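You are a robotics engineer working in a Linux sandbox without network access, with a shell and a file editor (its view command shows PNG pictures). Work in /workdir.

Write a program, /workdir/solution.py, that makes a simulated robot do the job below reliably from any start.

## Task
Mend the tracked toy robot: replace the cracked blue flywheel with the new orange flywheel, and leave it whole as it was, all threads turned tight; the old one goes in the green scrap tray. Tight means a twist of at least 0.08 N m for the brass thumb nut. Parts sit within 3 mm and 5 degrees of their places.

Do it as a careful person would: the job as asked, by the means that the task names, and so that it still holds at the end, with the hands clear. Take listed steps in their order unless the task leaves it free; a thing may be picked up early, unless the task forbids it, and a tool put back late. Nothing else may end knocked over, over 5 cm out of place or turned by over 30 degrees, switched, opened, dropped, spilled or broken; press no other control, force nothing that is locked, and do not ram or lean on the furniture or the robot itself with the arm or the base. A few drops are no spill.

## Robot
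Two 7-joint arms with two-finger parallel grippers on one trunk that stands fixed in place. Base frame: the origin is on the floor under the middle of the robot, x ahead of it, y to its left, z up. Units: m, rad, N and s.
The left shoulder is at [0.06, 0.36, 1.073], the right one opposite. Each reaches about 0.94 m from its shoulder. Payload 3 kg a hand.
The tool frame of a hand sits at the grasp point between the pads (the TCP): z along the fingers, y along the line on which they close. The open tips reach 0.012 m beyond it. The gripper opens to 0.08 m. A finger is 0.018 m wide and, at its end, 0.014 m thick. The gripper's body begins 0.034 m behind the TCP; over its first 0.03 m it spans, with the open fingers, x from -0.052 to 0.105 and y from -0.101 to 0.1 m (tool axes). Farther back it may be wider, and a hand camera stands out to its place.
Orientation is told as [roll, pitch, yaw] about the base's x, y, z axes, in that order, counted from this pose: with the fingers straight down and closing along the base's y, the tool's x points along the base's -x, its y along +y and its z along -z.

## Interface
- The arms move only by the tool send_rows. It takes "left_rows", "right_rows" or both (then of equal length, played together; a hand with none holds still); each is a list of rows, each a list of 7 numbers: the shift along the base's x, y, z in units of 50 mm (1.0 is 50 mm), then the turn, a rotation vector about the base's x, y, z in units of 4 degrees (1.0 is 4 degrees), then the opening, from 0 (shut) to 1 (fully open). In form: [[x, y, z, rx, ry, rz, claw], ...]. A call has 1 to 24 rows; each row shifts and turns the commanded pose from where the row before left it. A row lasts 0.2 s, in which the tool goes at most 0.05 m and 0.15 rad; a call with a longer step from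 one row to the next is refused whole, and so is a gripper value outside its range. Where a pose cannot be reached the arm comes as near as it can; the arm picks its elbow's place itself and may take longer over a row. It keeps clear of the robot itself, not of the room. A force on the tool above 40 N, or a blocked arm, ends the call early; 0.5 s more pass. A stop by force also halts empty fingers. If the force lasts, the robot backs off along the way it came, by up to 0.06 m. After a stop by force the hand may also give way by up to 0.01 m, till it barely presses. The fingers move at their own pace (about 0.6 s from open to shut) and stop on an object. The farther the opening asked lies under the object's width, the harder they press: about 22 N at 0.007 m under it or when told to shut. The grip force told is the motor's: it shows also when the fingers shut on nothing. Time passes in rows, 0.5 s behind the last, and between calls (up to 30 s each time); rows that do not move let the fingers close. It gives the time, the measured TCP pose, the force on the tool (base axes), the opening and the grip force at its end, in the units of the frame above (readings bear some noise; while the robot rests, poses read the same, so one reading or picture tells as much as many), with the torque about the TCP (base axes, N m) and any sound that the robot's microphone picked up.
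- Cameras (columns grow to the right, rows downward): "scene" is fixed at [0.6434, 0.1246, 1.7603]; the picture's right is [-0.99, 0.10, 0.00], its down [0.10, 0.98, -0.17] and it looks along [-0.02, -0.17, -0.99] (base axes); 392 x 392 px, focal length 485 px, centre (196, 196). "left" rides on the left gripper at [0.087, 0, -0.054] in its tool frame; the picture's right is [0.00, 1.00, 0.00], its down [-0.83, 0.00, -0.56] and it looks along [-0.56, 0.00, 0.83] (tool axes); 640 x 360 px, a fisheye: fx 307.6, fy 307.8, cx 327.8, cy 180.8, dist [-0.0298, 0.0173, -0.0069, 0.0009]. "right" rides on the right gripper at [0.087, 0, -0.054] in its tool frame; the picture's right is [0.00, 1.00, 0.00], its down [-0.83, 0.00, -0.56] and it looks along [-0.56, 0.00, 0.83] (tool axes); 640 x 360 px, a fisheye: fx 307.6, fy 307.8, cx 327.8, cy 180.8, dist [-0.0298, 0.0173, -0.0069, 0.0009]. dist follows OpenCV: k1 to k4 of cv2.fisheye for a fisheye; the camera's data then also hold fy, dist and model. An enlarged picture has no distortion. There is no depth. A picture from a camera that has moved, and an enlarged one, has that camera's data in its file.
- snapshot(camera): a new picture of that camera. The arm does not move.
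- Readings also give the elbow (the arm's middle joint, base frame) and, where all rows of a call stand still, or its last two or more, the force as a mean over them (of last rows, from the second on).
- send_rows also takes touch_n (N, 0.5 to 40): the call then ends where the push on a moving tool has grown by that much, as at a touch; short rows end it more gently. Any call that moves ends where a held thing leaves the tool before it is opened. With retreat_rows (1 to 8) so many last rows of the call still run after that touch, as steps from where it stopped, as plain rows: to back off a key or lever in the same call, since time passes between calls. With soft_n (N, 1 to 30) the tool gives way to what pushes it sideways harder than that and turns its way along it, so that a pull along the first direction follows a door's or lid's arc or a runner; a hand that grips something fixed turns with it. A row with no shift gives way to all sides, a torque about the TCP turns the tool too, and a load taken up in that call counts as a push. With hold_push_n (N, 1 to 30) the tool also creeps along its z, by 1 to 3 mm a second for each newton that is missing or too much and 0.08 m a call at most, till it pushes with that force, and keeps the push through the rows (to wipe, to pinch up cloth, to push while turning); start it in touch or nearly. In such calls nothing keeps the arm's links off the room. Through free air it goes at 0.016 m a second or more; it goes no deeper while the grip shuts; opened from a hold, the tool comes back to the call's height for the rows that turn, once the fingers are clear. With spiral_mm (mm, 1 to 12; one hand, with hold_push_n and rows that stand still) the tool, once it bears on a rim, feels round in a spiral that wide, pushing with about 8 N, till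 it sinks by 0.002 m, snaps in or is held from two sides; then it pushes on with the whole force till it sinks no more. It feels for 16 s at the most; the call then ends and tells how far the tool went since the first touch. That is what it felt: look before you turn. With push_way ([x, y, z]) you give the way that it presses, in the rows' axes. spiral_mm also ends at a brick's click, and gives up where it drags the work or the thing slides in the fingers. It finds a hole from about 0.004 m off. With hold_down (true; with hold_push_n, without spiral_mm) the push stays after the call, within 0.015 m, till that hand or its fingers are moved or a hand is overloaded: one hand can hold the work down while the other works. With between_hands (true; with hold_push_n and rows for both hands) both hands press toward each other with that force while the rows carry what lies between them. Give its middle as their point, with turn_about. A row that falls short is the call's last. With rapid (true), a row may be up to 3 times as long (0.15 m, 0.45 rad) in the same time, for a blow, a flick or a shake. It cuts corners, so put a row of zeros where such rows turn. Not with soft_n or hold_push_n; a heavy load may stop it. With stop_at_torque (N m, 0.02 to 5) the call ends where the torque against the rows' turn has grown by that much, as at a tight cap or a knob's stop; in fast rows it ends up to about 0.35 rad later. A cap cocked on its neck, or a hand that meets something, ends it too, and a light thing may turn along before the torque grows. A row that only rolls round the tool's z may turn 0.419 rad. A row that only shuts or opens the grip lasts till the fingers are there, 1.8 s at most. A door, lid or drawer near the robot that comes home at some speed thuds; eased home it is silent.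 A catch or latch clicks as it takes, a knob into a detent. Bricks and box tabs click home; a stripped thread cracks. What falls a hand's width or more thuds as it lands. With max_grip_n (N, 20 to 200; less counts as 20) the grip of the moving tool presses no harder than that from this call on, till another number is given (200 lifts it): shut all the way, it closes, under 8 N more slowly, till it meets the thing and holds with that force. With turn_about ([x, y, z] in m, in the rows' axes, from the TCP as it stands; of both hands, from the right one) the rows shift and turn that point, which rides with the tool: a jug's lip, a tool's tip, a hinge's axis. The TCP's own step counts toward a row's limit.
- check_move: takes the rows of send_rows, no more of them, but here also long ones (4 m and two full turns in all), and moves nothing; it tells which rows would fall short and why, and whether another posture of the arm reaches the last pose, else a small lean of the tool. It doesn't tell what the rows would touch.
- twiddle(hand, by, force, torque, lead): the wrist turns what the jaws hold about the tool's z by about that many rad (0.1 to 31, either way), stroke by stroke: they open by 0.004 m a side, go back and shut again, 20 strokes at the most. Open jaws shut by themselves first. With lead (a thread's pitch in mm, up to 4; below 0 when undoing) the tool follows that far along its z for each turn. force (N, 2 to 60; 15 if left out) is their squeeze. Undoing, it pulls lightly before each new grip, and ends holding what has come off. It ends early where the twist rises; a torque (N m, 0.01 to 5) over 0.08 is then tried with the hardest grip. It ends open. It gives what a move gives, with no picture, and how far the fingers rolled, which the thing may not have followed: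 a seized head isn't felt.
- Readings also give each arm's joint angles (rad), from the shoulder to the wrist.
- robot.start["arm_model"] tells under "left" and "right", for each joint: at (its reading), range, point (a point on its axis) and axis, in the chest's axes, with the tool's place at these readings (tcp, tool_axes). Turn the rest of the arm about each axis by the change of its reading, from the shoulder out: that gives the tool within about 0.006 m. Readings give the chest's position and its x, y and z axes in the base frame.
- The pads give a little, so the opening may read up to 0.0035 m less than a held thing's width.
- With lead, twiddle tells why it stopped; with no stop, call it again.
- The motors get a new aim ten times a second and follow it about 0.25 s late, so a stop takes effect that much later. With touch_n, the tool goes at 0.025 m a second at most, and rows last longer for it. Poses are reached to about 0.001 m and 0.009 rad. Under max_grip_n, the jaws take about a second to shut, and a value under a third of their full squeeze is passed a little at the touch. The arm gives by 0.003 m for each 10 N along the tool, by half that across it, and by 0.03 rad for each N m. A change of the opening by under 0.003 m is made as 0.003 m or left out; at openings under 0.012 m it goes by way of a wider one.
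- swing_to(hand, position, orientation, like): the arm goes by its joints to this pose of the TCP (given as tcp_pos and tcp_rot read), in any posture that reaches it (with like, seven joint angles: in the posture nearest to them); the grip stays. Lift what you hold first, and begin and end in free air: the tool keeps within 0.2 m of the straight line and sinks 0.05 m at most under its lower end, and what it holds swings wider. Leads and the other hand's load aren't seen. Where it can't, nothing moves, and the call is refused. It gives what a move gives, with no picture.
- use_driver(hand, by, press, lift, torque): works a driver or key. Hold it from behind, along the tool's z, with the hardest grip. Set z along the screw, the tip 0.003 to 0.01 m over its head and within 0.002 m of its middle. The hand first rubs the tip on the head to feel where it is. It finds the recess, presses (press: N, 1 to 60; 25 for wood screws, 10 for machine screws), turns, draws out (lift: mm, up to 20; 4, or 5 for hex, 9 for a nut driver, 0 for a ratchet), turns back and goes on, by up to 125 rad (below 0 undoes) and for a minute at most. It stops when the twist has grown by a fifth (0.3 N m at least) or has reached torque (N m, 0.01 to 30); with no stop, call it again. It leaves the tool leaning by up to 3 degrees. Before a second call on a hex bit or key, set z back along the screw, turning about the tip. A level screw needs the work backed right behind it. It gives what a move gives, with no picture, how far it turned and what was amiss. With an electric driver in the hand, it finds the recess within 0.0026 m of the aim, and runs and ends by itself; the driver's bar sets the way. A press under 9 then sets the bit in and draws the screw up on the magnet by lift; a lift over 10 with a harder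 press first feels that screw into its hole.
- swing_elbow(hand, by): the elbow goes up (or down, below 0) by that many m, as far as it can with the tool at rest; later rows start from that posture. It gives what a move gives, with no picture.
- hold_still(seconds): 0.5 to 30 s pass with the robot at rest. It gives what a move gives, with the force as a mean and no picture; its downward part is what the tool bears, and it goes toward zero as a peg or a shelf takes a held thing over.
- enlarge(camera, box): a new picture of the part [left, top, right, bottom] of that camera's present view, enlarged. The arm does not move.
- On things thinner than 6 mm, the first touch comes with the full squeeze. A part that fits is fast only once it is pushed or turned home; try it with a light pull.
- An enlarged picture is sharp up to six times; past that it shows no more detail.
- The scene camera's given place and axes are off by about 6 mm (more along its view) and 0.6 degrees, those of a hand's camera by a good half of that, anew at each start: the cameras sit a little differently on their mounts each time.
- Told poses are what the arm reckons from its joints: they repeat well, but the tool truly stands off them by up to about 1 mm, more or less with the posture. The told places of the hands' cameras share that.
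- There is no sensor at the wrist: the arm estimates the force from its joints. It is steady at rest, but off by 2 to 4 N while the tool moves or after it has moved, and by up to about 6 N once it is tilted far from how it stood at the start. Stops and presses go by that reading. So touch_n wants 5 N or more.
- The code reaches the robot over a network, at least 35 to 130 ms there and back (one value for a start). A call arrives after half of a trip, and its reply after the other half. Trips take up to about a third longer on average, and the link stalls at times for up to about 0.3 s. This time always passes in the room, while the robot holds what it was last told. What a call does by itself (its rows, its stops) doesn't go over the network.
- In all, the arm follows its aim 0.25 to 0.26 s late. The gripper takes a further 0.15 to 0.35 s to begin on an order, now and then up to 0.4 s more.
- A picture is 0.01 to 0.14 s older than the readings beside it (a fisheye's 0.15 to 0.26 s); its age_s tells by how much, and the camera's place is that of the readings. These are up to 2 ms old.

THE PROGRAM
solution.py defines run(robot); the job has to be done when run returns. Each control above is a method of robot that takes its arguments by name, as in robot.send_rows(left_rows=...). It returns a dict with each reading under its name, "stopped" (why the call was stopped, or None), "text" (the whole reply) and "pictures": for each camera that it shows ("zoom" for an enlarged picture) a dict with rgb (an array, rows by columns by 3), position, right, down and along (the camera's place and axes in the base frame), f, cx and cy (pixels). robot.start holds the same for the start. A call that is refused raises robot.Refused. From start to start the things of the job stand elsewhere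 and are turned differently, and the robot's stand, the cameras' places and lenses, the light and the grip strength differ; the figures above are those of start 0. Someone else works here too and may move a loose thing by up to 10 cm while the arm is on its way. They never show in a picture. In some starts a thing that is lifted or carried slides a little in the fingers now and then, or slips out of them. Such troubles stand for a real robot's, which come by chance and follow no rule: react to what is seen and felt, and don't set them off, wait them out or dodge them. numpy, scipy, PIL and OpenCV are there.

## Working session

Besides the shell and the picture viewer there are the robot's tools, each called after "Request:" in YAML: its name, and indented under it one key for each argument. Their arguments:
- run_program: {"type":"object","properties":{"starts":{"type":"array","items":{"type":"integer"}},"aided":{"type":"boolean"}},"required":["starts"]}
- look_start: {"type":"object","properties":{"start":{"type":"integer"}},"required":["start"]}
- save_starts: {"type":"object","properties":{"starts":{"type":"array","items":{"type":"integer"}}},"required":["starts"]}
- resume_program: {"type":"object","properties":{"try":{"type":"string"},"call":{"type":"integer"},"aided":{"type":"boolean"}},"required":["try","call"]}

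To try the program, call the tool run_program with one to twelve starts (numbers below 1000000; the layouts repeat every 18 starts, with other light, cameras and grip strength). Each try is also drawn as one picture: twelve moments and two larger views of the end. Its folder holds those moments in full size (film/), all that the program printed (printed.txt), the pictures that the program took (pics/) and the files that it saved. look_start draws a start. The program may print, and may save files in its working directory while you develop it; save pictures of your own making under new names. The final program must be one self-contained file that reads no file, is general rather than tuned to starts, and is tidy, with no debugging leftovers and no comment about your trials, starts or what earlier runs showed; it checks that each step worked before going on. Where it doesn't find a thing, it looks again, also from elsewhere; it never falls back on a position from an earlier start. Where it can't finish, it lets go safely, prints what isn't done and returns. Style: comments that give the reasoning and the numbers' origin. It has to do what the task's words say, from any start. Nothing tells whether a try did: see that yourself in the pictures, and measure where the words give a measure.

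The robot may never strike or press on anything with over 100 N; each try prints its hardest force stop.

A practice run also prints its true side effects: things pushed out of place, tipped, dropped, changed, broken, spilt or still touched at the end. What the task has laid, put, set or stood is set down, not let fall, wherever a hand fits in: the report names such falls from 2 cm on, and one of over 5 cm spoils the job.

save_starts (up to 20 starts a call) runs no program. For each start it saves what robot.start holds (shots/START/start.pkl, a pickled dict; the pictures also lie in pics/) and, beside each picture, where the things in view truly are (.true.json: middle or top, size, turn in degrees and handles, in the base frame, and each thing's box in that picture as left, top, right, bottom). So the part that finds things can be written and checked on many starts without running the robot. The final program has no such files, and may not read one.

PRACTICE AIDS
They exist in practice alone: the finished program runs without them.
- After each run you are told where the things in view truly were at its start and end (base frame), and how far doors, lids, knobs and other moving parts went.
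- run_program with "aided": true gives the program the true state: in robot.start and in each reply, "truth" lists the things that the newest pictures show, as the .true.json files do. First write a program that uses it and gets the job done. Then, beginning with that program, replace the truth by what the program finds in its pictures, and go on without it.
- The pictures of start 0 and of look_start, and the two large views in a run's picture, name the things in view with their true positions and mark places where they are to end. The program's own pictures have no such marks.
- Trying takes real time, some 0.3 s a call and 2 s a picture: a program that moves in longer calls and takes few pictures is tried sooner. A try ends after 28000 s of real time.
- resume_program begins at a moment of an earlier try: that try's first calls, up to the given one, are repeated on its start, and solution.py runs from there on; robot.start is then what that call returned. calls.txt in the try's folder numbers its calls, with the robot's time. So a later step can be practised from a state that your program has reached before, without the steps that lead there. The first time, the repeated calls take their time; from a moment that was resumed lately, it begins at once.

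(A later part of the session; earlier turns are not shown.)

```bash
cd /workdir; cat src/e_job.py
```

```text
# ---------------------------------------------------------------------------------------------
# Finding and following the things

WHEELS = ("old", "new")
FOUND = 0.5         # a right fit is borne out along 0.6 or more of its edges, a wrong one along under 0.4
HOVER = 45 * MM     # from this far above its grip the hand's camera has a part in plain view
ON_AXIS = 5 * MM    # only a part with the stud in its bore can rest this near to the stud's axis


def correct_camera(sightings, level):
    """The camera's correction and the part's place that make all sightings of a level part agree,
    and the worst misfit in units of the expected error. `level` is the part's height, if known."""
    def misfits(unknown):
        shift, turn, place = unknown[:3], rotation(unknown[3:6]), unknown[6:]
        rows = []
        for view, pose in sightings:
            told = View(view.picture, np.zeros(6))
            point, axis = view.axes @ (pose.at - view.eye), view.axes @ pose.axes[:, 2]
            far = np.linalg.norm(point)
            rows += [(told.eye + (shift + turn @ point) @ told.axes - place) / (0.005 * far),
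                     (turn @ axis @ told.axes)[:2] / (0.03 * far)]
        # A hand's camera sits about 4 mm and 0.006 rad off its told place.
        rows += [shift / (4 * MM), unknown[3:6] / 0.006, [0 if level is None else (place[2] - level) / (0.2 * MM)]]
        return np.concatenate(rows)

    result = least_squares(misfits, np.r_[np.zeros(6), sightings[-1][1].at], x_scale=MM)
    return result.x[:6], result.x[6:], abs(result.fun[:-7]).max()


class Bench:
    """Knows where the things are, and moves the hands among them."""

    def __init__(self, robot):
        self.robot = robot
        self.scene = Camera(robot, "scene")
        self.hands = [Hand(robot, "left"), Hand(robot, "right")]
        self.table = 0.8        # a table's usual height: only the middle of the first search
        self.where = {}         # the pose of each thing that is not in a hand
        self.fallen = set()     # the parts that may no longer lie level
        self.unsure = False     # whether they have to be looked for again
        self.clutter = None
        self.worker = None      # the hand that reaches the stud best
        self.rounds = 0         # of looking at a part from all sides
        self.area = None        # the corners of the part of the table on which the things stood
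        self.toy_yaw = None     # as the toy was found
        self.lugs = None        # the old wheel's yaw on the toy

    def seat(self, kind):
        return self.where["toy"].at + (NUT_TOP if kind == "nut" else WHEEL_TOP) * UP

    def on_stud(self, kind):
        """A nut counts as on once the stud is in its bore, whether or not the thread has taken."""
        if kind not in self.where or "toy" not in self.where or self.where[kind].tilt > 0.3:
            return False
        off = self.where[kind].at - self.seat(kind)
        return np.linalg.norm(off[:2]) < ON_AXIS and -5 * MM < off[2] < 2.5 * MM + THREAD * (kind == "nut")

    def stack(self):
        return [kind for kind in RADIUS if self.on_stud(kind)]

    def on_table(self, kind):
        return kind in self.where and self.where[kind].at[2] < self.table + HEIGHT[kind] + 8 * MM \
            and not self.in_tray(kind)

    def over_tray(self, point):
        return abs(self.where["tray"].relative(Pose(point)).at[:2]).max() < 42 * MM

    def over_toy(self, point):
        x, y, _ = self.where["toy"].relative(Pose(point)).at / MM
        return -54 < x < 63 and abs(y) < 35

    def in_tray(self, kind):
        return kind in self.where and self.over_tray(self.where[kind].at) \
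            and self.where[kind].at[2] < self.table + TRAY_RIM

    def carrier(self):
        return next((hand for hand in self.hands if hand.load), None)

    def observer(self, kind):
        return min(self.hands, key=lambda hand: (not hand.calibrated, apart(hand.shoulder, self.where[kind].at)))

    def terrain(self, *omit):
        things = tuple((kind, pose) for kind, pose in self.where.items() if kind not in omit)
        return terrain_of(self.clutter, np.count_nonzero(self.clutter.solid), things, self.table)

    def clear_heights(self, hand, aims):
        """For each aim, the lowest height at which the hand and its load pass 16 mm from everything."""
        if self.clutter is None:
            return aims[:, 2]
        outline = hand.outline(aims[-1, 6])
        if hand.load:
            outline = np.vstack([outline, *solids(hand.load, hand.held), hand.held.points(-HEIGHT[hand.load] * UP)])
        return aims[:, 2] + self.terrain().shortfall(outline, aims[:, :3], tool_axes(aims[:, 3:6]), 16 * MM)

    def travel(self, hand, at, angles, gap=None, or_higher=False):
        """Go to a pose in a straight line, rising only as far as the things on the way demand, so
        that a load is never higher than it has to be."""
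        for other in self.hands:
            if other is not hand:
                self.park(other)
        goal, step = hand.changed(at, angles, gap), (15 if hand.load else 40) * MM
        legs = int(max(np.linalg.norm(goal[:3] - hand.aim[:3]) / step, abs(goal - hand.aim)[3:6].sum() / 0.135)) + 1
        line = np.linspace(hand.changed(gap=gap), goal, 5 * legs + 1)
        needed = maximum_filter1d(self.clear_heights(hand, line), 11)[::5]
        path = line[::5]
        path[:, 2] = np.maximum(path[:, 2], needed)
        # No dipping between two high stretches.
        path[:, 2] = np.minimum(np.maximum.accumulate(path[:, 2]), np.maximum.accumulate(path[::-1, 2])[::-1])
        if or_higher:
            goal[2] = max(goal[2], self.clear_heights(hand, goal[None])[0])
        path = np.vstack([path, goal, goal])
        for aim in path:
            aim[:3] = hand.within_reach(aim[:3], aim[3:6])
        if not hand.follow(path, step):
            raise Retry(f"the {hand.name} hand was stopped on its way")
        # After an early stop the robot's aim and the one kept here can differ by a little.
        hand.aim[:3] += 0.4 * (hand.pose.at - hand.aim[:3])

    def park(self, hand):
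        if not hand.load and not hand.parked:
            if not hand.follow([hand.changed([*hand.aim[:2], max(hand.aim[2], self.table + 0.2)]),
                                hand.changed(hand.home, [0, 0, 0])]):
                raise Retry(f"the {hand.name} hand was stopped on its way back")
            hand.parked = True

    def model(self, kind):
        """The thing's model, less the edges that are hidden by what sits on the stud."""
        if kind == "toy":
            return MODEL[kind].covered([(0, 25, -21, -11), (24, 6, -21, -11), (-24, 6, -21, -11), (0, 12.5, -11, 9)])
        if kind in WHEELS and self.on_stud(kind):
            return WHEEL.covered([(0, 7, 0, 6), (0, 12.3, 5, 20)] if self.on_stud("nut") else [(0, 3, 0, 11)])
        return MODEL[kind]

    def measure(self, view, kind, guess, reach, depth, lean=0.05):
        """The thing's pose in this picture, or None if it is not near the guess."""
        if view is None:
            return None
        if kind in RADIUS:
            pose = fit(view, self.model(kind), guess, reach, depth, lean=lean)
        else:
            pose = fit_flat(view.green() if kind == "tray" else view, self.model(kind), guess, reach, 0.6)
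        return pose if pose.share > FOUND else None

    def see(self, camera, kind, guess, reach=12 * MM, depth=12 * MM, by_colour=True):
        """Take an enlarged picture and measure the thing in it."""
        view = camera.close(guess.at, SPAN[kind] + reach + 4 * MM)
        if view is None:
            return None
        if camera is self.carrier():
            view.block(np.vstack(solids(camera.load, camera.pose.carry(camera.held))))
        pose = self.measure(view, kind, guess, reach, depth)
        # A part that has fallen may lie any way up, and the nut's outline is much the same upside down.
        if kind in self.fallen and not (pose and pose.share > 0.88):
            middle = (pose or guess).points(-HEIGHT[kind] / 2 * UP)
            other = fit_tumbled(view, kind, middle, reach, min(depth, 40 * MM))
            # From as far off as the scene camera, a slight tilt is hard to tell from none.
            margin = 0.15 if camera is self.scene and other.tilt < 0.4 else 0.02
            if other.share > (pose.share + margin if pose else FOUND + 0.05):
                pose = other
        return None if pose and by_colour and kind in RADIUS and not colour_fits(view, kind, pose) else pose

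    def search(self, camera, wide, kind):
        """Look closely at the likeliest places in a wide picture."""
        if kind in RADIUS:
            # A part may lie on the table or on the toy; at first the table's height is open, too.
            level, lift, depth = 35 * MM, 0, (0.06 if self.clutter else 0.12)
        else:
            level, lift, depth = 27 * MM, (STUD_TIP if kind == "toy" else 0) - 27 * MM, 0
        for guess in candidates(wide, kind, self.table + level, 4):
            # In a wide picture the toy's two red ends are much alike.
            for turn in (0, TURN / 2) if kind == "toy" else (0,):
                pose = self.see(camera, kind, upright(guess.at + lift * UP, guess.yaw + turn), depth=depth)
                if pose:
                    return pose
        return None

    def lookouts(self, kind):
        """Bring the hands' cameras to one view after another: from two sides over the place where
        the thing was last, then over the table in front of each arm."""
        places = [(hand, np.array([0.62, 0.15 * hand.side, 0])) for hand in self.hands]
        if kind in self.where:
            places.insert(0, (self.observer(kind), self.where[kind].at))
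        for hand, place in places:
            for yaw in np.linspace(*hand.yaw_range(place), 7)[1::2]:
                at = np.array([*place[:2], self.table + 0.24]) - 0.05 * heading(yaw)
                self.travel(hand, at, [0, 0, yaw], or_higher=True)
                yield hand

    def looks_for(self, kind, wide):
        """One look after another: where it was, all over the scene picture, on the stud, then with the hands."""
        if kind in self.where:
            yield self.see(self.scene, kind, self.where[kind])
        yield self.search(self.scene, wide, kind)
        if kind in RADIUS and "toy" in self.where:
            yield self.see(self.scene, kind, upright(self.seat(kind)))
        # A loaded hand looks only from where it is. What it does not find, its own arm may well hide.
        for hand in [self.carrier()] if self.carrier() else self.lookouts(kind):
            yield self.search(hand, hand.wide(), kind)
        if self.carrier():
            yield self.where[kind]

    def find(self, kind, wide):
        pose = next(filter(None, self.looks_for(kind, wide)), None)
        for hand in self.hands:
            self.park(hand)
        if pose is None:
            self.fallen.update({kind} & RADIUS.keys())
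            raise Lost(f"the {NAME[kind]} is nowhere to be seen")
        return pose

    def at_rest(self, kind, pose, view):
        """The scene camera tells distances only roughly: put a part at the height of what it lies on."""
        seat = self.seat(kind)[2]
        at = view.at_height(pose.at, np.clip(pose.at[2], seat, seat + THREAD * (kind == "nut")))
        if pose.tumbled or apart(at, self.where["toy"].at) > ON_AXIS or pose.at[2] < at[2] - 22 * MM:
            middle = pose.points(-HEIGHT[kind] / 2 * UP)
            floors = (TRACK_TOP, STUD_TIP) if self.over_toy(middle) else [TRAY_FLOOR * self.over_tray(middle)] * 2
            foot = lowest(kind, pose) - self.table
            at = view.at_height(pose.at, pose.at[2] - foot + np.clip(foot, *floors))
        # If it is much higher than that, it lies on something else.
        return Pose(at, pose.axes) if pose.at[2] < at[2] + 22 * MM else pose

    def find_all(self):
        for hand in self.hands:
            self.park(hand)
        wide = self.scene.wide()
        for kind in ("toy", "tray", *RADIUS):
            if not any(hand.load == kind for hand in self.hands):
                pose = self.find(kind, wide)
                self.where[kind] = self.at_rest(kind, pose, wide) if kind in RADIUS else pose
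        return wide

    def note(self, kind, pose):
        """Keep a part's new pose. If it is on the stud, the toy and the other parts there have moved with it."""
        if self.on_stud(kind):
            shift = (pose.at - self.where[kind].at) * [1, 1, 0]
            for other in ("toy", *self.stack()):
                self.where[other] = self.where[other].shifted(shift)
        self.where[kind] = pose.shifted(max(0, self.table - lowest(kind, pose)) * UP) if kind in RADIUS else pose

    def inspect(self, hand, kind):
        """Measure a thing from where the hand is now. Its place tells well enough which wheel it is."""
        pose = self.see(hand, kind, self.where[kind], depth=(25 if kind in self.fallen else 12) * MM, by_colour=False)
        if pose is None:
            raise Lost(f"the {NAME[kind]} is not where it was")
        self.note(kind, pose)
        if not pose.tumbled:
            self.fallen.discard(kind)
        return pose

    def orbit(self, hand, kind, high):
        """Bring the hand's camera to four sides of a part, each round to others than the round before."""
        self.rounds += high
        yaws = np.linspace(*hand.yaw_range(self.where[kind].at) + [0.3, -0.3], 4) + (0, 0, 0.3, -0.3)[self.rounds % 4]
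        for yaw in yaws if high else yaws[::-1]:
            at = self.where[kind].at + (0.22 * UP - 0.08 * heading(yaw) if high else 0.065 * UP)
            self.travel(hand, at, [0, 0, yaw], gap=0.08, or_higher=True)
            yield self.where[kind]

    def look_closely(self, kind):
        """The scene camera tells a fallen part's height and tilt too roughly to plan a grip by."""
        hand = self.observer(kind)
        for _ in self.orbit(hand, kind, False):
            with suppress(Lost):
                self.inspect(hand, kind)
                break

    def circle(self, hand, kind, sightings, high, level):
        """Look at a part from four sides and correct the camera by it. From high up, also return
        wide pictures for the map."""
        pictures = []
        for part in self.orbit(hand, kind, high):
            if high:
                pictures.append(hand.wide())
            doubt = 12 * MM if sightings else 25 * MM
            view = hand.close(part.at, SPAN[kind] + doubt)
            pose = self.measure(view, kind, part, doubt, doubt)
            if pose:
                sightings.append((view, pose))
                fix, place, misfit = correct_camera(sightings, level)
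                if misfit > 6:
                    raise Lost(f"the {NAME[kind]} moved while it was being measured")
                hand.fix = fix
                self.note(kind, upright(place, pose.yaw))
        if len(sightings) < (2 if high else 5):
            raise Lost(f"the {NAME[kind]} could not be seen from enough sides")
        return [View(view.picture, hand.fix, view.blocked) for view in pictures]

    def calibrate(self, hand, kind):
        """Correct a hand's camera on a level part at rest, and fill in the map round that part."""
        if self.where[kind].tumbled:
            kind = min(RADIUS, key=lambda kind: (self.where[kind].tumbled, apart(hand.shoulder, self.where[kind].at)))
        if self.on_stud(kind):
            kind = self.stack()[-1]
        level = self.seat(kind)[2] if self.on_stud(kind) else self.table + HEIGHT[kind] if self.on_table(kind) else None
        sightings = []
        for view in self.circle(hand, kind, sightings, True, level):
            self.clutter.carve(view, self.where, self.table)
        self.circle(hand, kind, sightings, False, level)
        hand.calibrated = True

    def extend_map(self, hand, kind):
        """Where there seems to be no room, more views may show that the map is only too cautious."""
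        if not hand.calibrated:
            self.calibrate(hand, kind)
        for _ in self.orbit(hand, kind, True):
            self.clutter.carve(hand.wide(), self.where, self.table)

    def survey(self):
        """Find the things, map the table round the toy, and calibrate the hand that will work on it."""
        self.clutter, self.where, sightings = None, {}, []
        for hand in self.hands:
            self.park(hand)
        wheel = self.where["old"] = self.find("old", self.scene.wide())
        self.table = wheel.at[2] - WHEEL_TOP - STUD_TIP
        hand = self.worker = max(self.hands, key=lambda hand: hand.spare_reach(wheel.at, FINGERS_DOWN))
        pictures = self.circle(hand, "old", sightings, True, None)
        self.park(hand)
        wheel = self.where["old"]
        self.table = wheel.at[2] - WHEEL_TOP - STUD_TIP
        seen = self.see(self.scene, "old", wheel, 25 * MM, 30 * MM)
        if seen:
            self.scene.shift(wheel.at - seen.at)
        self.where["nut"] = upright(wheel.at + HEIGHT["nut"] * UP)
        pictures.append(self.find_all())
        if self.stack() != ["nut", "old"]:
            raise Lost("the old wheel and the nut are not seen on the toy")
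        # Looking straight down, the scene camera tells these angles best.
        self.toy_yaw = self.where["toy"].yaw
        self.lugs = self.where["old"].yaw - self.toy_yaw
        self.clutter = Clutter(wheel.at)
        for view in pictures:
            self.clutter.carve(view, self.where, self.table)
        places = [self.where[kind].at[:2] for kind in ("toy", "tray", "new")]
        self.area = np.min(places, 0), np.max(places, 0)
        self.circle(hand, "old", sightings, False, None)

        # Pictures leave the height open by a few mm, so feel for the top of the nut.
        nut, held = self.where["nut"].at * [1, 1, 0] + (self.where["old"].at[2] + HEIGHT["nut"]) * UP, grip_on(0)
        yaw = STEPS[rate(hand, held, nut, STEPS, 12 * MM, self.terrain("toy", *self.stack())).argmax()]
        self.travel(hand, nut + (TIP + 15 * MM) * UP, [0, 0, yaw], gap=12 * MM)
        touched = not hand.rise(-30 * MM, step=1.5 * MM, touch_n=TOUCH)
        level = hand.pose.at[2] - TIP - HEIGHT["nut"]
        hand.rise(HOVER)
        hand.fix, place, misfit = correct_camera(sightings, level)
        if not touched or misfit > 6 or abs(hand.fix[:3]).max() > 15 * MM:
            raise Lost("the nut was not felt where it was seen")
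        error = (level - WHEEL_TOP - STUD_TIP - self.table) * UP
        self.table += error[2]
        self.scene.shift(error)
        self.where = {kind: pose.shifted(error) for kind, pose in self.where.items()}
        self.where["toy"] = upright(place - WHEEL_TOP * UP, self.where["toy"].yaw)
        for kind in ("old", "nut"):
            self.where[kind] = upright(self.seat(kind), self.where[kind].yaw)
        hand.calibrated = True
```

```bash
cd /workdir; sed -n 1,330p src/f_steps.py
```

```text
# ---------------------------------------------------------------------------------------------
# Taking and placing the parts

NUT_GAP = 36 * MM       # the opening at which the hand turns freely round the nut

Place = namedtuple("Place", "top cost yaw", defaults=(0, None))     # yaw: of a wheel's lugs, if it matters
Grip = namedtuple("Grip", "hand held yaw width")


class Handler(Bench):
    """Picks parts up, lays them down and puts them on the stud."""

    def __init__(self, robot):
        super().__init__(robot)
        self.refused = []       # places where a part found no footing
        self.missed = []        # the grips that have been tried in vain since the last good one

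    def rating(self, hand, kind, held, top, yaws, gap):
        if apart(top, self.where["toy"].at) > ON_AXIS:
            return rate(hand, held, top, yaws, gap, self.terrain(kind))
        # Upright fingers are clear of the toy all round the stud, so the hand must not lean there.
        if held.axes[2, 2] > -np.cos(0.15):
            return np.full(len(yaws), -np.inf)
        return rate(hand, held, top, yaws, gap, self.terrain(kind, "toy", *self.stack()))

    def grips(self, kind):
        """Each way to take a part, with a score for each yaw of the hand, counted from the part's."""
        part = self.where[kind]
        yaws = part.yaw + STEPS
        closing = abs(heading(yaws + TURN / 4) @ part.axes)     # the line on which the pads close, in the part's axes
        widths = {2 * RADIUS[kind]: 0}
        if kind in WHEELS:
            # On the rim, a pad is clear of the lugs from 40 degrees off. The lugs' ends will do, too.
            off_lugs = np.degrees(np.arctan2(closing[:, 1], closing[:, 0]))
            widths = {48 * MM: np.interp(off_lugs, [40, 60], [-0.4, 0], left=-np.inf),
                      58 * MM: np.where(off_lugs < (20 if part.tumbled else 2.5), -0.8, -np.inf)}
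        # The pads have to meet a tumbled part's rim squarely, and the hand should be able to lean it level.
        slant = np.arctan2(heading(yaws) @ part.upper_side, part.upper_side[2]) * part.tumbled
        for hand, pitch, width in product(self.hands, LEANS, widths):
            held = grip_on(HEIGHT[kind] - 2.5 * MM, pitch)
            scores = self.rating(hand, kind, held, grip_point(kind, part), yaws, width + 14 * MM)
            scores += widths[width] - 2 * abs(pitch) - 0.5 * (not hand.calibrated)
            scores -= 4 * abs(pitch - slant - np.clip(pitch - slant, LEANS[0], LEANS[-1]))
            scores -= np.interp(closing[:, 2], [0.05, 0.2], [0, 1], right=np.inf)
            scores -= 0.3 * sum(abs(yaws - grip.yaw) < 0.4 for grip in self.missed if grip.hand is hand)
            if scores.max() > -np.inf:
                yield Grip(hand, held, part.yaw, width), scores

    def placings(self, kind, grip, part_yaw, place):
        """Scores for going from each yaw of the hand (rows) to each yaw at the place (columns), and those yaws."""
        yaws = grip.yaw + STEPS + (0 if place.yaw is None else wrap(place.yaw - part_yaw, TURN / 2))
        turns = STEPS - STEPS[:, None]
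        scores = self.rating(grip.hand, kind, grip.held, place.top, yaws, grip.width + 8 * MM) - 0.05 * abs(turns)
        if place.yaw is not None:
            scores[abs(wrap(turns, TURN / 2)) > 0.01] = -np.inf
        return scores - place.cost, yaws

    def choose_grip(self, kind, places):
        """The best grip that suits both the part's present place and one of these, or None."""
        best, choice = -np.inf, None
        for grip, taking in self.grips(kind):
            for place in places:
                scores = taking + self.placings(kind, grip, grip.yaw, place)[0].max(1)
                if scores.max() > best:
                    best, choice = scores.max(), grip._replace(yaw=grip.yaw + STEPS[scores.argmax()])
        return choice

    def choose_place(self, hand, places):
        """The best of these places for the part as it is held now, and the hand's yaw there, or None."""
        grip, best, choice = Grip(hand, hand.held, hand.aim[5], hand.width), -np.inf, None
        for place in places:
            scores, yaws = self.placings(hand.load, grip, hand.pose.carry(hand.held).yaw, place)
            scores = scores[len(STEPS) // 2]
            if scores.max() > best:
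                best, choice = scores.max(), (place, yaws[scores.argmax()])
        return choice

    def spots(self, kind):
        """Free places on the table from which the hand that works on the stud can take the part again.
        The table's edge is not known, so they keep to where things stood, or a little to the far side."""
        low, high = self.area
        tops = box(np.arange(low[0] - 0.02, high[0] + 0.06, 0.015), np.arange(low[1] - 0.02, high[1] + 0.1, 0.015),
                   [self.table + HEIGHT[kind]])
        terrain, now = self.terrain(kind), self.where[kind].at if kind in self.where else self.carrier().pose.at
        free = [terrain.top(tops, SPAN[kind] + margin) <= self.table + MM for margin in (20 * MM, 32 * MM, 45 * MM)]
        usable = (free[0] & (apart(tops, self.where["tray"].at) > 0.07)
                  & (self.worker.spare_reach(tops, FINGERS_DOWN) > 10 * MM))
        for place in self.refused:
            usable &= apart(tops, place) > 0.03
        cost = (3 * apart(tops, self.where["toy"].at) + 3 * apart(tops, now) - 0.5 * np.sum(free, 0)
                + 10 * apart(tops, np.clip(tops[:, :2], low, high)))
        order = np.flatnonzero(usable)[cost[usable].argsort()]
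        return [Place(tops[i], cost[i]) for i in (*order[:8], *order[8::10][:12])]

    def close_on(self, kind, grip):
        """Come down round a part and shut the fingers on it. It is measured from above and again
        between the fingers, since it may be moved at any time."""
        hand, planned = grip.hand, self.where[kind]
        at, angles = levelling(grip.held, grip_point(kind, planned), grip.yaw)
        self.travel(hand, at + HOVER * UP, angles, gap=grip.width + 14 * MM)
        seen = self.inspect(hand, kind)
        turned = wrap(seen.yaw - planned.yaw, TURN / 2) if kind in WHEELS else 0
        if apart(seen.at, planned.at) > 5 * MM or abs(seen.at - planned.at)[2] > 3 * MM \
                or max(abs(turned), planned.relative(seen).tilt) > 0.15:
            raise Retry(f"the {NAME[kind]} lies otherwise than was planned for")
        at, angles = levelling(grip.held, grip_point(kind, seen), grip.yaw + turned)
        if hand.move(at + HOVER / 2 * UP, angles, step=10 * MM, touch_n=TOUCH):
            hand.move(at, step=4 * MM, touch_n=TOUCH)
        if hand.pose.at[2] - at[2] > 2 * MM:
            raise Retry(f"the fingers met something on their way down to the {NAME[kind]}")
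        if apart(self.inspect(hand, kind).at, seen.at) > 3 * MM:
            raise Retry(f"the {NAME[kind]} was moved")
        hand.move(gap=0)
        if not hand.grips(grip.width):
            hand.move(gap=grip.width + 14 * MM)
            raise Lost(f"the fingers did not shut on the {NAME[kind]}")

    def take(self, kind, places):
        """The hand that holds the part, in a grip that suits one of the places; None if there is no such grip."""
        if self.carrier():
            return self.carrier()
        if kind in self.fallen:
            self.look_closely(kind)
        grip = self.choose_grip(kind, places)
        while grip and not grip.hand.calibrated:
            self.calibrate(grip.hand, kind)
            grip = self.choose_grip(kind, places)
        if grip is None:
            return None
        self.missed.append(grip)
        self.close_on(kind, grip)
        self.missed.clear()
        hand, from_stud = grip.hand, self.on_stud(kind)
        held = hand.pose.relative(self.where[kind])
        if from_stud and kind == "nut":
            self.try_lifting_nut(hand)
        way_up = self.where["toy"].at[2] + HEIGHT[kind] - self.where[kind].at[2] if from_stud else 0
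        hand.load, hand.held, hand.width, hand.doubts = kind, held, grip.width, 0
        del self.where[kind]
        if not hand.rise(way_up + 8 * MM, step=4 * MM):
            raise Retry(f"the {NAME[kind]} could not be lifted")
        self.inspect_load(hand)
        return hand

    def try_lifting_nut(self, hand):
        """If the thread still holds, the toy comes up with the nut: lift only 4 mm and look."""
        wheel = self.stack()[-1]
        before = self.where[wheel]
        hand.rise(4 * MM, step=2 * MM)
        after = self.see(hand, wheel, before, 5 * MM, 6 * MM, by_colour=False) if wheel != "nut" else before
        if after is None or after.at[2] - before.at[2] > 2 * MM:
            hand.rise(-4 * MM, step=2 * MM)
            hand.move(gap=NUT_GAP)
            raise Retry("the nut is not free of the thread yet")

    def inspect_load(self, hand):
        """Measure how the part sits in the fingers: it may have slid. Returns its pose in the room."""
        kind, guess = hand.load, hand.pose.carry(hand.held)
        view = hand.close(guess.at, SPAN[kind] + 10 * MM)
        for swing in (0, 0.3, -0.3):    # it can only swing about the line on which the fingers close
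            swung = Pose(guess.at, rotation(swing * hand.pose.axes[:, 1]) @ guess.axes)
            pose = self.measure(view, kind, swung, 8 * MM, 8 * MM, lean=0.15)
            if pose and hand.grips(hand.width):
                hand.held = hand.pose.relative(pose)
                return pose
        hand.move()     # for a fresh reading of the opening
        raise Retry(f"the {NAME[kind]} is not seen between the fingers")

    def lower_onto(self, hand, top):
        """Lower the load until it bears on something. True if that is at the height expected."""
        level = levelling(hand.held, top, hand.aim[5])[0][2]
        if hand.aim[2] < level + 5 * MM or hand.rise(level + 4 * MM - hand.aim[2], step=4 * MM, touch_n=TOUCH):
            hand.rise(level - 8 * MM - hand.aim[2], step=1.5 * MM, touch_n=TOUCH)
        if not hand.grips(hand.width):
            raise Lost(f"the {NAME[hand.load]} slipped out of the fingers")
        return abs(hand.pose.at[2] - level) < 4 * MM

    def release(self, hand):
        self.where[hand.load] = hand.pose.carry(hand.held)
        hand.load = None
        hand.move(gap=hand.width + 8 * MM)
        hand.rise(HOVER, step=12 * MM)

    def lay(self, hand, places, in_tray=False):
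        # A part that the hand cannot bring level touches down early, with its edge or a fingertip.
        kind, (at, angles) = hand.load, levelling(hand.held, np.zeros(3), 0)
        corners = Pose(at, tool_axes(angles)).points(np.vstack([*solids(kind, hand.held), hand.outline(hand.width)]))
        early = (0.5 * MM - corners[:, 2].min() - HEIGHT[kind]) * UP
        choice = self.choose_place(hand, [place._replace(top=place.top + early) for place in places])
        if choice is None:
            raise Retry(f"there is no room to lay the {NAME[kind]} down")
        top, yaw = choice[0].top, choice[1]
        self.travel(hand, *levelling(hand.held, top + (TRAY_RIM + 8 * MM if in_tray else 12 * MM) * UP, yaw))
        if in_tray:
            tray = self.inspect(hand, "tray")
            if apart(tray.at, top) > 4 * MM:
                raise Retry("the tray stands otherwise than was planned for")
        now = self.inspect_load(hand)
        hand.move(*levelling(hand.held, np.array([*top[:2], now.at[2]]), yaw))
        if not self.lower_onto(hand, top):
            self.refused.append(top)
            hand.rise(20 * MM)
            raise Lost(f"the {NAME[kind]} found no footing where it was to be laid")
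        self.release(hand)
        self.inspect(hand, kind)

    def turn_over(self, giver):
        """Pass an upside-down nut to the other hand, which then holds it the right way up. The two face
        each other with their fingers crosswise, high enough for their bodies to clear what is on the table."""
        taker = next(hand for hand in self.hands if hand is not giver)
        middle = np.array([min(np.mean(self.area, 0)[0], 0.65), 0, self.table + 0.24])
        giving, taking = ([-hand.side * TURN / 4, hand.side * TURN / 8, 0] for hand in (giver, taker))
        x, _, z = giver.held.axes[:, 2]
        giving = tool_axes(giving) @ rotation([0, -np.arctan(x / z), 0])    # less the lean that it took the nut with
        self.travel(giver, middle + [0, 0.04 * giver.side, 0], [0, 0, 0])
        arrived = giver.move(middle, Rotation.from_matrix(giving @ FINGERS_DOWN).as_euler("xyz"), step=15 * MM)
        grip, along = grip_on(HEIGHT["nut"] - 4 * MM), tool_axes(taking)[:, 2]
        if arrived and taker.move(middle - 0.1 * along, taking, gap=NUT_GAP + 6 * MM):
            with suppress(Retry):
                nut = self.inspect_load(giver)
                at = nut.at - tool_axes(taking) @ grip.at
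                if taker.move(at - 25 * MM * along) and taker.move(at, step=5 * MM):
                    taker.move(gap=0)
        if taker.grips(giver.width):
            taker.load, taker.held, taker.width = "nut", taker.pose.relative(nut), giver.width
            giver.load, giver, taker = None, taker, giver
        # From here on the giver is the hand that has the nut.
        taker.move(gap=NUT_GAP + 6 * MM)
        taker.move(taker.aim[:3] - 0.08 * taker.pose.axes[:, 2], step=15 * MM)
        self.park(taker)
        giver.move(angles=[0, 0, 0])
        if not giver.calibrated:    # then the other camera has told better where the nut is
            held, seen = giver.held, self.inspect_load(giver)
            giver.shift(giver.pose.carry(held).at - seen.at)
            giver.held = held

    def draw_clear(self, hand, kind):
        """Where no finger fits beside a part, rest the shut fingertips on it and draw it into the open."""
        terrain, corners = self.terrain(kind), np.vstack(solids(kind, self.where[kind]))
        top = corners[corners[:, 2] > corners[:, 2].max() - 2 * MM].mean(0)
        ways = heading(np.arange(16) * TURN / 16)
        blocked = terrain.top(top + (RADIUS[kind] + 10 * MM) * ways, 3 * MM) > corners[:, 2].min() + 8 * MM
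        away = -unit(ways[blocked].sum(0))
        top += 2 / 3 * PAD * away       # the edge of the fingertips is enough, and keeps them off the obstacle
        scores = rate(hand, grip_on(0), top, STEPS, 0, terrain)
        if blocked.any() and scores.max() > -np.inf:
            self.travel(hand, top + (TIP + 15 * MM) * UP, [0, 0, STEPS[scores.argmax()]], gap=0)
            if not hand.rise(-22 * MM, step=1.5 * MM, touch_n=TOUCH):
                hand.move(hand.aim[:3] + 20 * MM * away - 2 * MM * UP, step=4 * MM)
            self.fallen.add(kind)

    def set_aside(self, kind):
        """Lay a part level on a free place on the table."""
        spots = self.spots(kind)
        hand = self.take(kind, spots)
        if hand is None:
            hand = min(self.hands, key=lambda hand: apart(hand.shoulder, self.where[kind].at))
            self.extend_map(hand, kind)
            if not self.on_stud(kind) and not any(self.grips(kind)):
                self.draw_clear(hand, kind)
            raise Lost(f"there is no way to take the {NAME[kind]} where it lies")
        if kind == "nut" and hand.pose.carry(hand.held).inverted:
            self.turn_over(hand)
        self.lay(self.carrier(), spots)

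    def inspect_stud(self, hand):
        """Measure the stud's tip, past the load. A wheel on the stud gives its distance more exactly."""
        toy, stack = self.where["toy"], self.stack()
        view = hand.close(toy.at - 12 * MM * UP, 32 * MM)
        if view:
            view.block(np.vstack(solids(hand.load, hand.pose.carry(hand.held))))
            wheel = stack and self.measure(view, stack[0], self.where[stack[0]], 10 * MM, 6 * MM)
            if wheel:
                self.note(stack[0], wheel)
                tip = refine(view, STUD.covered([(0, 24, -21, -11)]), upright(wheel.at - WHEEL_TOP * UP),
                             [1 * MM, 1 * MM, 0.05 * MM, 0.002, 0.002, 0.001], (1, 0.6, 0.3, 0.2))
            else:
                tip = fit(view, STUD, upright(toy.at), 10 * MM, 4 * MM, lean=0.01)
            if tip.share > FOUND and abs(tip.at[2] - toy.at[2]) < 4 * MM:
                self.where["toy"] = upright([*tip.at[:2], toy.at[2]], toy.yaw)
                return tip.at
        raise Lost("the stud is not where it was")

    def inspect_heading(self, hand):
        toy = self.where["toy"]
        seen = self.measure(hand.wide(), "toy", toy, 3 * MM, 0)
        if seen:
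            self.where["toy"] = upright(toy.at, seen.yaw)
        return seen is not None

    def mount(self, kind, lugs=None):
        """Put a part on the stud; `lugs` is a wheel's yaw on the toy. If no grip suits both ends of
        the way, the part is first laid where a better one can be had."""
        def seat():
            return [Place(self.seat(kind), 0, None if lugs is None else self.where["toy"].yaw + lugs)]

        hand = self.take(kind, seat())
        # The bore forgives about 1 mm. After a miss, measure anew and try a little to each side.
        for aside in 0.8 * MM * np.array([[0, 0, 0], [0, 0, 0], [1, 0, 0], [-1, 0, 0], [0, 1, 0], [0, -1, 0]]):
            choice = hand and self.choose_place(hand, seat())
            if not choice:
                return self.set_aside(kind)
            # From this high the camera sees the stud past the part.
            view_point = self.where["toy"].at + (36 * MM if kind == "nut" else 55 * MM) * UP
            self.travel(hand, *levelling(hand.held, view_point, choice[1]))
            tip = self.inspect_stud(hand)
            part, yaw = self.inspect_load(hand), hand.aim[5]
            if lugs is not None:
                self.inspect_heading(hand)
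                yaw += np.clip(wrap(seat()[0].yaw - part.yaw, TURN / 2), -0.2, 0.2)
            hand.settle(*levelling(hand.held, tip + aside + (HEIGHT[kind] + 3 * MM) * UP, yaw))
            hand.rise(-7.5 * MM, step=2 * MM)
            if self.inspect_load(hand).at[2] < tip[2] + HEIGHT[kind] - 2.5 * MM:
                self.lower_onto(hand, self.seat(kind) + THREAD * (kind == "nut") * UP)
                self.release(hand)
                self.inspect(hand, kind)
                return None
            hand.rise(12 * MM, step=4 * MM)
        self.set_aside(kind)
        raise Retry(f"the {NAME[kind]} would not go on the stud")


# ---------------------------------------------------------------------------------------------
# The job

TOOTH = TURN / 24       # of the nut's knurl
FIRM_PUSH = 15          # N; under it the toy stands a twist of over 0.15 N m before it slides round
```

```bash
cd /workdir; sed -n 331,620p src/f_steps.py; cat dev/tracing.py
```

```text
class Job(Handler):
    def __init__(self, robot):
        super().__init__(robot)
        self.tight_height = None    # of the nut over the wheel, as it was found
        self.press = 8 * MM         # how much lower the hand has to aim for the firm push
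        self.scrapped = self.tight = self.checked = False

    def over_nut(self):
        """Bring the hand over the nut. Returns the range of yaws in which it is free to turn there."""
        hand, top = self.worker, self.seat("nut")
        low, high = hand.yaw_range(top)
        yaws = np.arange(low + 0.2, high - 0.2, 0.05)
        at, angles = levelling(grip_on(HEIGHT["nut"]), top, yaws)
        room = self.terrain("toy", *self.stack()).room(hand.outline(NUT_GAP), at, tool_axes(angles))
        room *= hand.spare_reach(at, tool_axes(angles)) > 2 * MM
        for least, width in ((3, 1.2), (2, 1), (1, 3 * TOOTH)):
            runs, count = label(room >= least)
            arc = max((yaws[runs == k + 1] for k in range(count)), key=len, default=yaws[:1])
            if arc[-1] - arc[0] >= width:
                self.travel(hand, self.where["nut"].at + HOVER * UP, [0, 0, arc.mean()], gap=NUT_GAP)
                return arc[0], arc[-1]
        self.extend_map(hand, "nut")
        raise Retry("the hand has no room to turn the nut")

    def nut_rise(self):
        """How far the nut stands above its tight place, to about 0.15 mm, from one picture of it and the wheel."""
        view = self.worker.close(self.where["nut"].at - 8 * MM * UP, 40 * MM)
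        stack = self.stack()
        nut = self.measure(view, "nut", self.where["nut"], 12 * MM, 8 * MM)
        if nut:
            self.note("nut", nut)
        wheel = nut and self.measure(view, stack[-1], self.where[stack[-1]], 5 * MM, 5 * MM)
        if not wheel or stack != self.stack():
            raise Lost("the nut is not on the wheel as it was")
        self.where[stack[-1]] = wheel
        if self.tight_height is None:
            self.tight_height = nut.at[2] - wheel.at[2]
        return nut.at[2] - wheel.at[2] - self.tight_height

    def inspect_toy(self):
        """Measure the nut, the wheel and the toy's heading. Returns the nut's rise."""
        rise = self.nut_rise()
        if not self.inspect_heading(self.worker):
            self.worker.rise(HOVER, step=15 * MM)
            if not self.inspect_heading(self.worker):
                raise Lost("the toy's heading cannot be made out")
        return rise

    def stroke(self, start, turn, press):
        """Grip the nut with the hand at the yaw `start` and turn it (above 0 undoes it). The toy stands
        loose, so the hand also pushes it on the table, by aiming `press` lower. Returns that push."""
        hand, nut = self.worker, self.where["nut"]
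        at = nut.at + (TIP - HEIGHT["nut"] + 3.5 * MM) * UP     # the fingertips stay 3.5 mm over the wheel
        back = hand.changed(at, [0, 0, start])
        if not hand.follow([hand.changed(at), back, [*back[:6], 0]], 8 * MM) or not hand.grips(2 * RADIUS["nut"]):
            hand.move(gap=NUT_GAP)
            raise Lost("the fingers did not shut on the nut")
        pressed = at - press * UP
        turned = hand.follow([hand.changed(pressed), hand.changed(pressed, [0, 0, start + turn])])
        push = hand.read("force")[2]
        # Ease off before opening, or the fingertips would spring onto the wheel.
        eased = [*hand.aim[:2], hand.pose.at[2]]
        hand.follow([hand.changed(eased), hand.changed(eased, gap=NUT_GAP)])
        if not turned:
            raise Lost("the hand was stopped while it turned the nut")
        seat = self.seat("nut")[2]
        self.where["nut"] = upright([*nut.at[:2], np.clip(nut.at[2] + LEAD * turn / TURN, seat, seat + THREAD)], nut.yaw)
        return push

    def spin(self, arc, turns):
        """Run the loose nut along its thread, in strokes as long as there is room for."""
        count = int(np.ceil(abs(turns) * TURN / (arc[1] - arc[0])))
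        turn = turns * TURN / count
        for _ in range(count):
            self.stroke(np.mean(arc) - turn / 2, turn, self.press / 2)

    def firm_strokes(self, arc, way):
        """Work the nut at the stiff end of its thread (`way` 1 undoes it), in strokes so short that the toy
        cannot swing far. The arm's torque reading is too rough for a twist of 0.08 N m, so the camera judges:
        a nut that follows a stroke of 1.5 teeth ends half a tooth off. Yields, for each stroke,
        whether the nut moved on the stud, and how far it dragged the toy along."""
        for count in range(26):
            toy, nut = self.where["toy"].yaw, self.where["nut"].yaw
            # Each grip begins two whole teeth back from where the last one ended, so it sits square at once.
            push = self.stroke(np.mean(arc) - way * (count % 4) * TOOTH / 2, way * 1.5 * TOOTH, self.press)
            # The arm is twice as soft when stretched out as it is near the trunk.
            self.press = np.clip(self.press * np.clip(FIRM_PUSH / max(push, 1), 0.85, 1.15), 6 * MM, 11.5 * MM)
            self.inspect_toy()
            dragged = wrap(self.where["toy"].yaw - toy)
            yield abs(wrap(self.where["nut"].yaw - nut - dragged, TOOTH)) > TOOTH / 5, way * dragged

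    def loosen(self, arc):
        """The thread is stiff over its last 35 degrees: three strokes in a row get the nut past that."""
        free = swing = 0
        for moved, dragged in self.firm_strokes(arc, 1):
            free, swing = (free + 1 if moved and dragged < 0.05 else 0), swing + dragged
            if free == 3:
                return
            if swing > 1:
                break
        raise Retry("the nut does not come loose")

    def remove_nut(self):
        arc = self.over_nut()
        rise = self.inspect_toy()
        if rise < 0.5 * MM:
            self.loosen(arc)
        elif rise > THREAD - LEAD:
            # A nut that has fallen back on the stud jams on the end of the thread until it is run on a little.
            self.spin(arc, -1)
            rise = self.nut_rise()
        while rise < THREAD - 2 * LEAD:
            before = rise
            self.spin(arc, 2.25)
            rise = self.nut_rise()
            if rise - before < LEAD:
                raise Retry("the nut does not come up")
        # Half a turn more than the rest of the thread allows for the error of the measured rise.
        self.spin(arc, max(THREAD - rise, 0) / LEAD + 0.5)
        self.worker.rise(HOVER, step=15 * MM)
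        self.set_aside("nut")

    def scrap_old(self):
        place = [Place(self.where["tray"].at + (TRAY_FLOOR + HEIGHT["old"]) * UP)]
        hand = self.take("old", place)
        if hand and self.choose_place(hand, place):
            self.lay(hand, place, in_tray=True)
        elif not self.in_tray("old"):
            self.set_aside("old")
        self.scrapped = self.in_tray("old")

    def tighten(self):
        """Spin the nut down until it is nearly home, since the toy would swing round with a long
        stroke that went too far. Then go on firmly until the nut turns no more: until it drags the
        toy along, or slips in the pads at their full squeeze. Either takes over 0.12 N m."""
        arc = self.over_nut()
        rise = self.nut_rise()
        while rise > 0.7 * MM:
            before, turns = rise, min(2.25, (rise - 0.45 * MM) / LEAD)
            self.spin(arc, -turns)
            rise = self.nut_rise()
            if turns > 1 and before - rise < turns * LEAD / 3:
                self.worker.rise(HOVER, step=15 * MM)
                self.set_aside("nut")
                raise Retry("the thread did not take")
        self.inspect_toy()
        strokes = []
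        for stroke in self.firm_strokes(arc, -1):
            strokes.append(stroke)
            moved, dragged = np.transpose(strokes)
            if len(strokes) >= 2 and dragged[-3:].sum() > 0.12 or len(strokes) >= 4 and not moved[-4:].any():
                self.check_tight()
                return
        raise Retry("the nut does not get tight")

    def check_tight(self):
        self.worker.move(self.where["nut"].at + HOVER * UP, step=15 * MM)
        self.tight, self.checked = self.inspect_toy() < 0.5 * MM, False

    def toy_error(self):
        return wrap(self.toy_yaw - self.where["toy"].yaw)

    def straighten_toy(self):
        """Turn the toy back by its tight nut. With no push on it, it slides at a fifth of the nut's twist."""
        arc = self.over_nut()
        self.inspect_toy()
        longest = arc[1] - arc[0] - TOOTH
        turn = np.clip(self.toy_error(), -longest, longest)
        start = np.mean(arc) - turn / 2
        self.stroke(start + wrap(self.where["nut"].yaw - start, TOOTH), turn, -1 * MM)
        self.check_tight()

    def lug_error(self):
        return wrap(self.where["toy"].yaw + self.lugs - self.where["new"].yaw, TURN / 2)

    def align_wheel(self):
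        """The wheel spins freely on its hub: rest the fingertips on it, with about 5 N, and turn its
        lugs to where the old wheel's stood."""
        hand, arc = self.worker, self.over_nut()
        self.inspect_toy()
        turn = np.clip(self.lug_error(), arc[0] - arc[1], arc[1] - arc[0])
        touching, start = self.where["new"].at + TIP * UP, np.mean(arc) - turn / 2
        hand.move(touching + 20 * MM * UP, [0, 0, start])
        if hand.move(touching - 3 * MM * UP, step=4 * MM):
            hand.move(angles=[0, 0, start + turn])
        self.check_tight()

    def last_look(self):
        """With the hands clear, see that everything is still where it belongs."""
        self.look_again()
        self.checked = self.stack() == ["nut", "new"] and self.in_tray("old")

    def next_step(self):
        """What has to be done next, as (its name, the step), judged by where the things are now."""
        for kind in ("nut", "new"):
            if kind in self.where and self.where[kind].tumbled:
                return f"lay the {NAME[kind]} level again", partial(self.set_aside, kind)
        if not self.on_stud("new"):
            if self.on_stud("nut"):
                return "take off the nut", self.remove_nut
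            if not self.on_table("nut"):
                return "lay the nut aside", partial(self.set_aside, "nut")
        if not (self.scrapped and self.in_tray("old")):
            return "lay the old wheel in the tray", self.scrap_old
        if not self.on_stud("new"):
            return "put on the new wheel", partial(self.mount, "new", self.lugs)
        if not self.on_stud("nut"):
            self.tight = False
            return "put the nut back on", partial(self.mount, "nut")
        if not self.tight:
            return "tighten the nut", self.tighten
        # Half of what the task allows: 30 degrees for a thing, 5 for a part.
        if abs(self.toy_error()) > np.radians(15):
            return "turn the toy back", self.straighten_toy
        if abs(self.lug_error()) > np.radians(2.5):
            return "set the wheel's lugs straight", self.align_wheel
        return (None, None) if self.checked else ("check the finished toy", self.last_look)

    def back_off(self):
        """After a step has failed: open fingers that have lost their load, and lift empty ones clear."""
        for hand in self.hands:
            if hand.load and not hand.grips(hand.width):
                self.fallen.add(hand.load)
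                self.release(hand)
                self.robot.hold_still(seconds=1)    # let the part come to rest
                self.unsure = True
            elif not hand.load and hand.aim[2] < self.table + 0.11:
                hand.rise(HOVER, step=12 * MM)

    def look_again(self):
        """A loaded hand is in the way of a full search, so at the second doubt it lays its load down."""
        hand = self.carrier()
        if hand:
            hand.doubts += 1
            if hand.doubts == 2:
                self.set_aside(hand.load)
        toy = self.where["toy"]
        self.find_all()
        # The work hardly shifts the toy. If someone else has moved it, that is not to be undone.
        if apart(self.where["toy"].at, toy.at) > 20 * MM:
            self.toy_yaw += self.where["toy"].yaw - toy.yaw

    def mend(self):
        """Returns what is left undone, or None."""
        tries = Counter()
        while True:
            name, step = (("find the things", self.survey) if not (self.worker and self.worker.calibrated)
                          else ("find the things again", self.look_again) if self.unsure else self.next_step())
            if step is None:
                return None
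            tries[name] += 1
            if tries[name] > 8:
                return name
            try:
                self.unsure = False
                step()
            except (Retry, self.robot.Refused) as reason:
                print(f"Trying to {name}: {reason}.")
                self.unsure = isinstance(reason, Lost)
                self.back_off()

    def let_go(self):
        """Set down whatever is still held, at worst right where it is, and take the hands away."""
        hand = self.carrier()
        if hand:
            with suppress(Retry):
                self.set_aside(hand.load)
            if hand.load:
                hand.move([*hand.aim[:2], self.table + TIP], step=3 * MM, touch_n=TOUCH)
                self.release(hand)
        for hand in self.hands:
            with suppress(Retry):
                self.park(hand)


def run(robot):
    job = Job(robot)
    undone = job.mend()
    job.let_go()
    print(f"Not done: could not {undone}, nor do what comes after it." if undone else "The toy robot is mended.")


# ======================= development tracing (not part of the final program) =======================
import json as _json, pickle as _pickle, time as _time, traceback as _tb
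_T = {'f': None, 'n': 0, 'job': None, 'depth': 0}
np.set_printoptions(precision=4, suppress=True, linewidth=200)
def _log(*a):
    j = _T['job']; t = max(float(h.reply['time_s']) for h in j.hands) if j else 0
    _T['f'].write(f"{t:6.1f} " + '  ' * _T['depth'] + ' '.join(str(x) for x in a) + '\n'); _T['f'].flush()
def _fmt(x):
    if isinstance(x, Pose): return f"<{np.round(x.at,4).tolist()} yaw {np.degrees(x.yaw):.1f} tilt {np.degrees(x.tilt):.1f} s {x.share:.2f}>"
    if isinstance(x, Camera): return x.name
    if isinstance(x, View): return f"pic{getattr(x,'n','')}"
    if isinstance(x, Grip): return f"Grip({x.hand.name} lean {np.arcsin(x.held.axes[0,2]):.2f} yaw {x.yaw:.2f} w {x.width:.3f})"
    if isinstance(x, Place): return f"Place({np.round(x.top,3).tolist()})"
    if isinstance(x, (list, tuple)): return '[' + ' '.join(_fmt(y) for y in x[:3 if x and not isinstance(x[0], float) else 30]) + ']'
    if isinstance(x, float): return f"{x:.4f}"
    if isinstance(x, np.ndarray): return str(np.round(x, 4).tolist())
    return str(x)[:40]
def _wrap(cls, name, enter=True):
    f = getattr(cls, name)
    def g(self, *a, **k):
        if enter: _log(name, *map(_fmt, a)); _T['depth'] += 1
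        try: r = f(self, *a, **k)
        finally: _T['depth'] -= enter
        if not enter: _log(name, *map(_fmt, a[:2]), '->', _fmt(r))
        elif r is not None: _log('  ->', _fmt(r))
        return r
    setattr(cls, name, g)
for _n in 'survey find_all calibrate take close_on try_lifting_nut lay set_aside mount remove_nut scrap_old tighten align_wheel last_look back_off release find'.split(): _wrap(Job, _n)
for _n in 'choose_grip choose_place over_nut nut_rise lower_onto inspect_stud lug_error'.split(): _wrap(Job, _n, False)
for _n in 'loosen straighten_toy spin turn_over extend_map look_closely draw_clear'.split(): _wrap(Job, _n)
_stroke = Job.stroke
def _s(self, start, turn, press):
    _T.update(stroking=True, st=[]); r = _stroke(self, start, turn, press); _T['stroking'] = False
    if abs(turn) < 0.5 or press < 0: _log(f'stroke {np.degrees(start):.0f} {np.degrees(turn):.0f} press {press*1000:.1f} F {r:.0f}', *_T['st'][:2])
    return r
Job.stroke = _s
_firm = Job.firm_strokes
def _fs(self, arc, way):
    for m, d in _firm(self, arc, way):
        _log(f'FIRM moved {m} dragged {np.degrees(d):.1f}'); yield m, d
Job.firm_strokes = _fs
def _wrapfit(name):
    f = globals()[name]
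    def g(view, model, guess, *a, **k):
        r = f(view, model, guess, *a, **k)
        if k.get('lean') != 0.2: _log(name, _fmt(view), model.edges.__name__[:-6], _fmt(r), 'off', np.round((r.at - guess.at) * 1000, 1).tolist())
        return r
    globals()[name] = g
_wrapfit('fit'); _wrapfit('fit_flat')
_ft = fit_tumbled
def fit_tumbled(view, kind, *a):
    t = _time.time(); _T['depth'] += 3; r = _ft(view, kind, *a); _T['depth'] -= 3; _log('TUMBLED', _fmt(view), kind, _fmt(r), f'{_time.time()-t:.1f}s'); return r
_cc = correct_camera
def correct_camera(s, level):
    r = _cc(s, level); _log('camera', np.round(r[0][:3] * 1000, 1), np.round(np.degrees(r[0][3:]), 2), r[1], f'misfit {r[2]:.1f}', level); return r
def _wrappic(name):
    f = getattr(Camera, name)
    def g(self, *a):
        v = f(self, *a)
        if v is None: _log('not in view'); return v
        _T['n'] += 1; v.n = _T['n']; cv2.imwrite(f'p{v.n:03d}.png', v.rgb[..., ::-1]); j = _T['job']
        e = dict(n=v.n, camera=self.name, how=name, cam={k: x for k, x in v.picture.items() if k != 'rgb'}, fix=v.fix, where={k: (p.at, p.axes) for k, p in j.where.items()}, table=j.table,
                 read={k: x for k, x in getattr(self,'reply',{}).items() if k.startswith(self.name)})
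        with open('pics.pkl', 'ab') as o: _pickle.dump(e, o)
        return v
    setattr(Camera, name, g)
_wrappic('wide'); _wrappic('close')
_follow = Hand.follow
def _f(self, w, *a, **k):
    r = _follow(self, w, *a, **k)
    tr = {t['name']: t for t in self.reply.get('truth', []) if 'centre' in t}
    if tr and _T.get('stroking'):
        n, t = tr.get('brass thumb nut'), tr.get('tracked toy robot')
        if n and t: _T['st'].append(f"[n{wrap(n['yaw']-t['yaw'],360):.0f} t{t['yaw']:.0f} M{self.read('moment')[2]:.2f}]")
    if not r: _log('STOP', self.name, str(self.reply['stopped'])[:75], 'goal', np.array(w)[-1], 'at', self.pose.at, 'F', self.read('force'), 'gap', self.read('finger_gap'))
    return r
Hand.follow = _f
_carve = Clutter.carve
def _c(self, view, where, table):
    _carve(self, view, where, table); t = Terrain(self, where, table).heights
    cv2.imwrite('map.png', cv2.applyColorMap((np.sqrt(t / 0.2) * 255).clip(0, 255).astype(np.uint8), cv2.COLORMAP_TURBO)[::-1])
Clutter.carve = _c
_init = Job.__init__
def _i(self, robot): _init(self, robot); _T['job'] = self
Job.__init__ = _i
_print = print
def print(*a): _log('PRINT', *a); _print(*a)
class _Rb:
    def __init__(s, r): s.r, s.calls = r, 0; s.start, s.Refused = r.start, r.Refused
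    def __getattr__(s, k):
        f = getattr(s.r, k)
        def g(**a): s.calls += 1; s.last = f(**a); return s.last
        return g
def _dump(j):
    d = {k: v for k, v in j.__dict__.items() if k not in ('robot', 'scene', 'hands', 'worker', 'where', 'clutter', 'missed')}
    def cam(c): return {k: ((v.at, v.axes, 'P') if isinstance(v, Pose) else v) for k, v in c.__dict__.items() if k != 'robot'}
    for c in j.hands: c.reply = {k: v for k, v in c.reply.items() if k != 'pictures'}
    import gzip; _pickle.dump((d, [cam(c) for c in (j.scene, *j.hands)], j.hands.index(j.worker), {k: (p.at, p.axes) for k, p in j.where.items()}, j.clutter.__dict__), gzip.open(f'state{j.robot.calls}.pkl', 'wb', 1)); _log('STATE', j.robot.calls)
def _load(robot, path):
    import gzip; d, cams, w, where, cl = _pickle.load(gzip.open(path)); j = Job.__new__(Job); j.missed = []; j.__dict__.update(d); j.robot = robot; objs = []
    for cls, c in zip((Camera, Hand, Hand), cams):
        o = cls.__new__(cls); o.__dict__.update({k: (Pose(*v[:2]) if isinstance(v, tuple) and v[-1] == 'P' else v) for k, v in c.items()}); o.robot = robot; objs.append(o)
    j.scene, j.hands = objs[0], objs[1:]; j.worker = j.hands[w]; j.where = {k: Pose(*v) for k, v in where.items()}; j.clutter = Clutter.__new__(Clutter); j.clutter.__dict__.update(cl); _T['job'] = j; return j
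_ns = Job.next_step
def _n2(self): _dump(self); return _ns(self)
Job.next_step = _n2
_run = run
def run(robot):
    _T.update(f=open('trace.txt', 'w'), n=0, depth=0, job=None); t0 = _time.time()
    try: _run(_Rb(robot))
    except Exception: print(_tb.format_exc()[-900:])
    _log('END pictures', _T['n'], 'real', round(_time.time() - t0))
```

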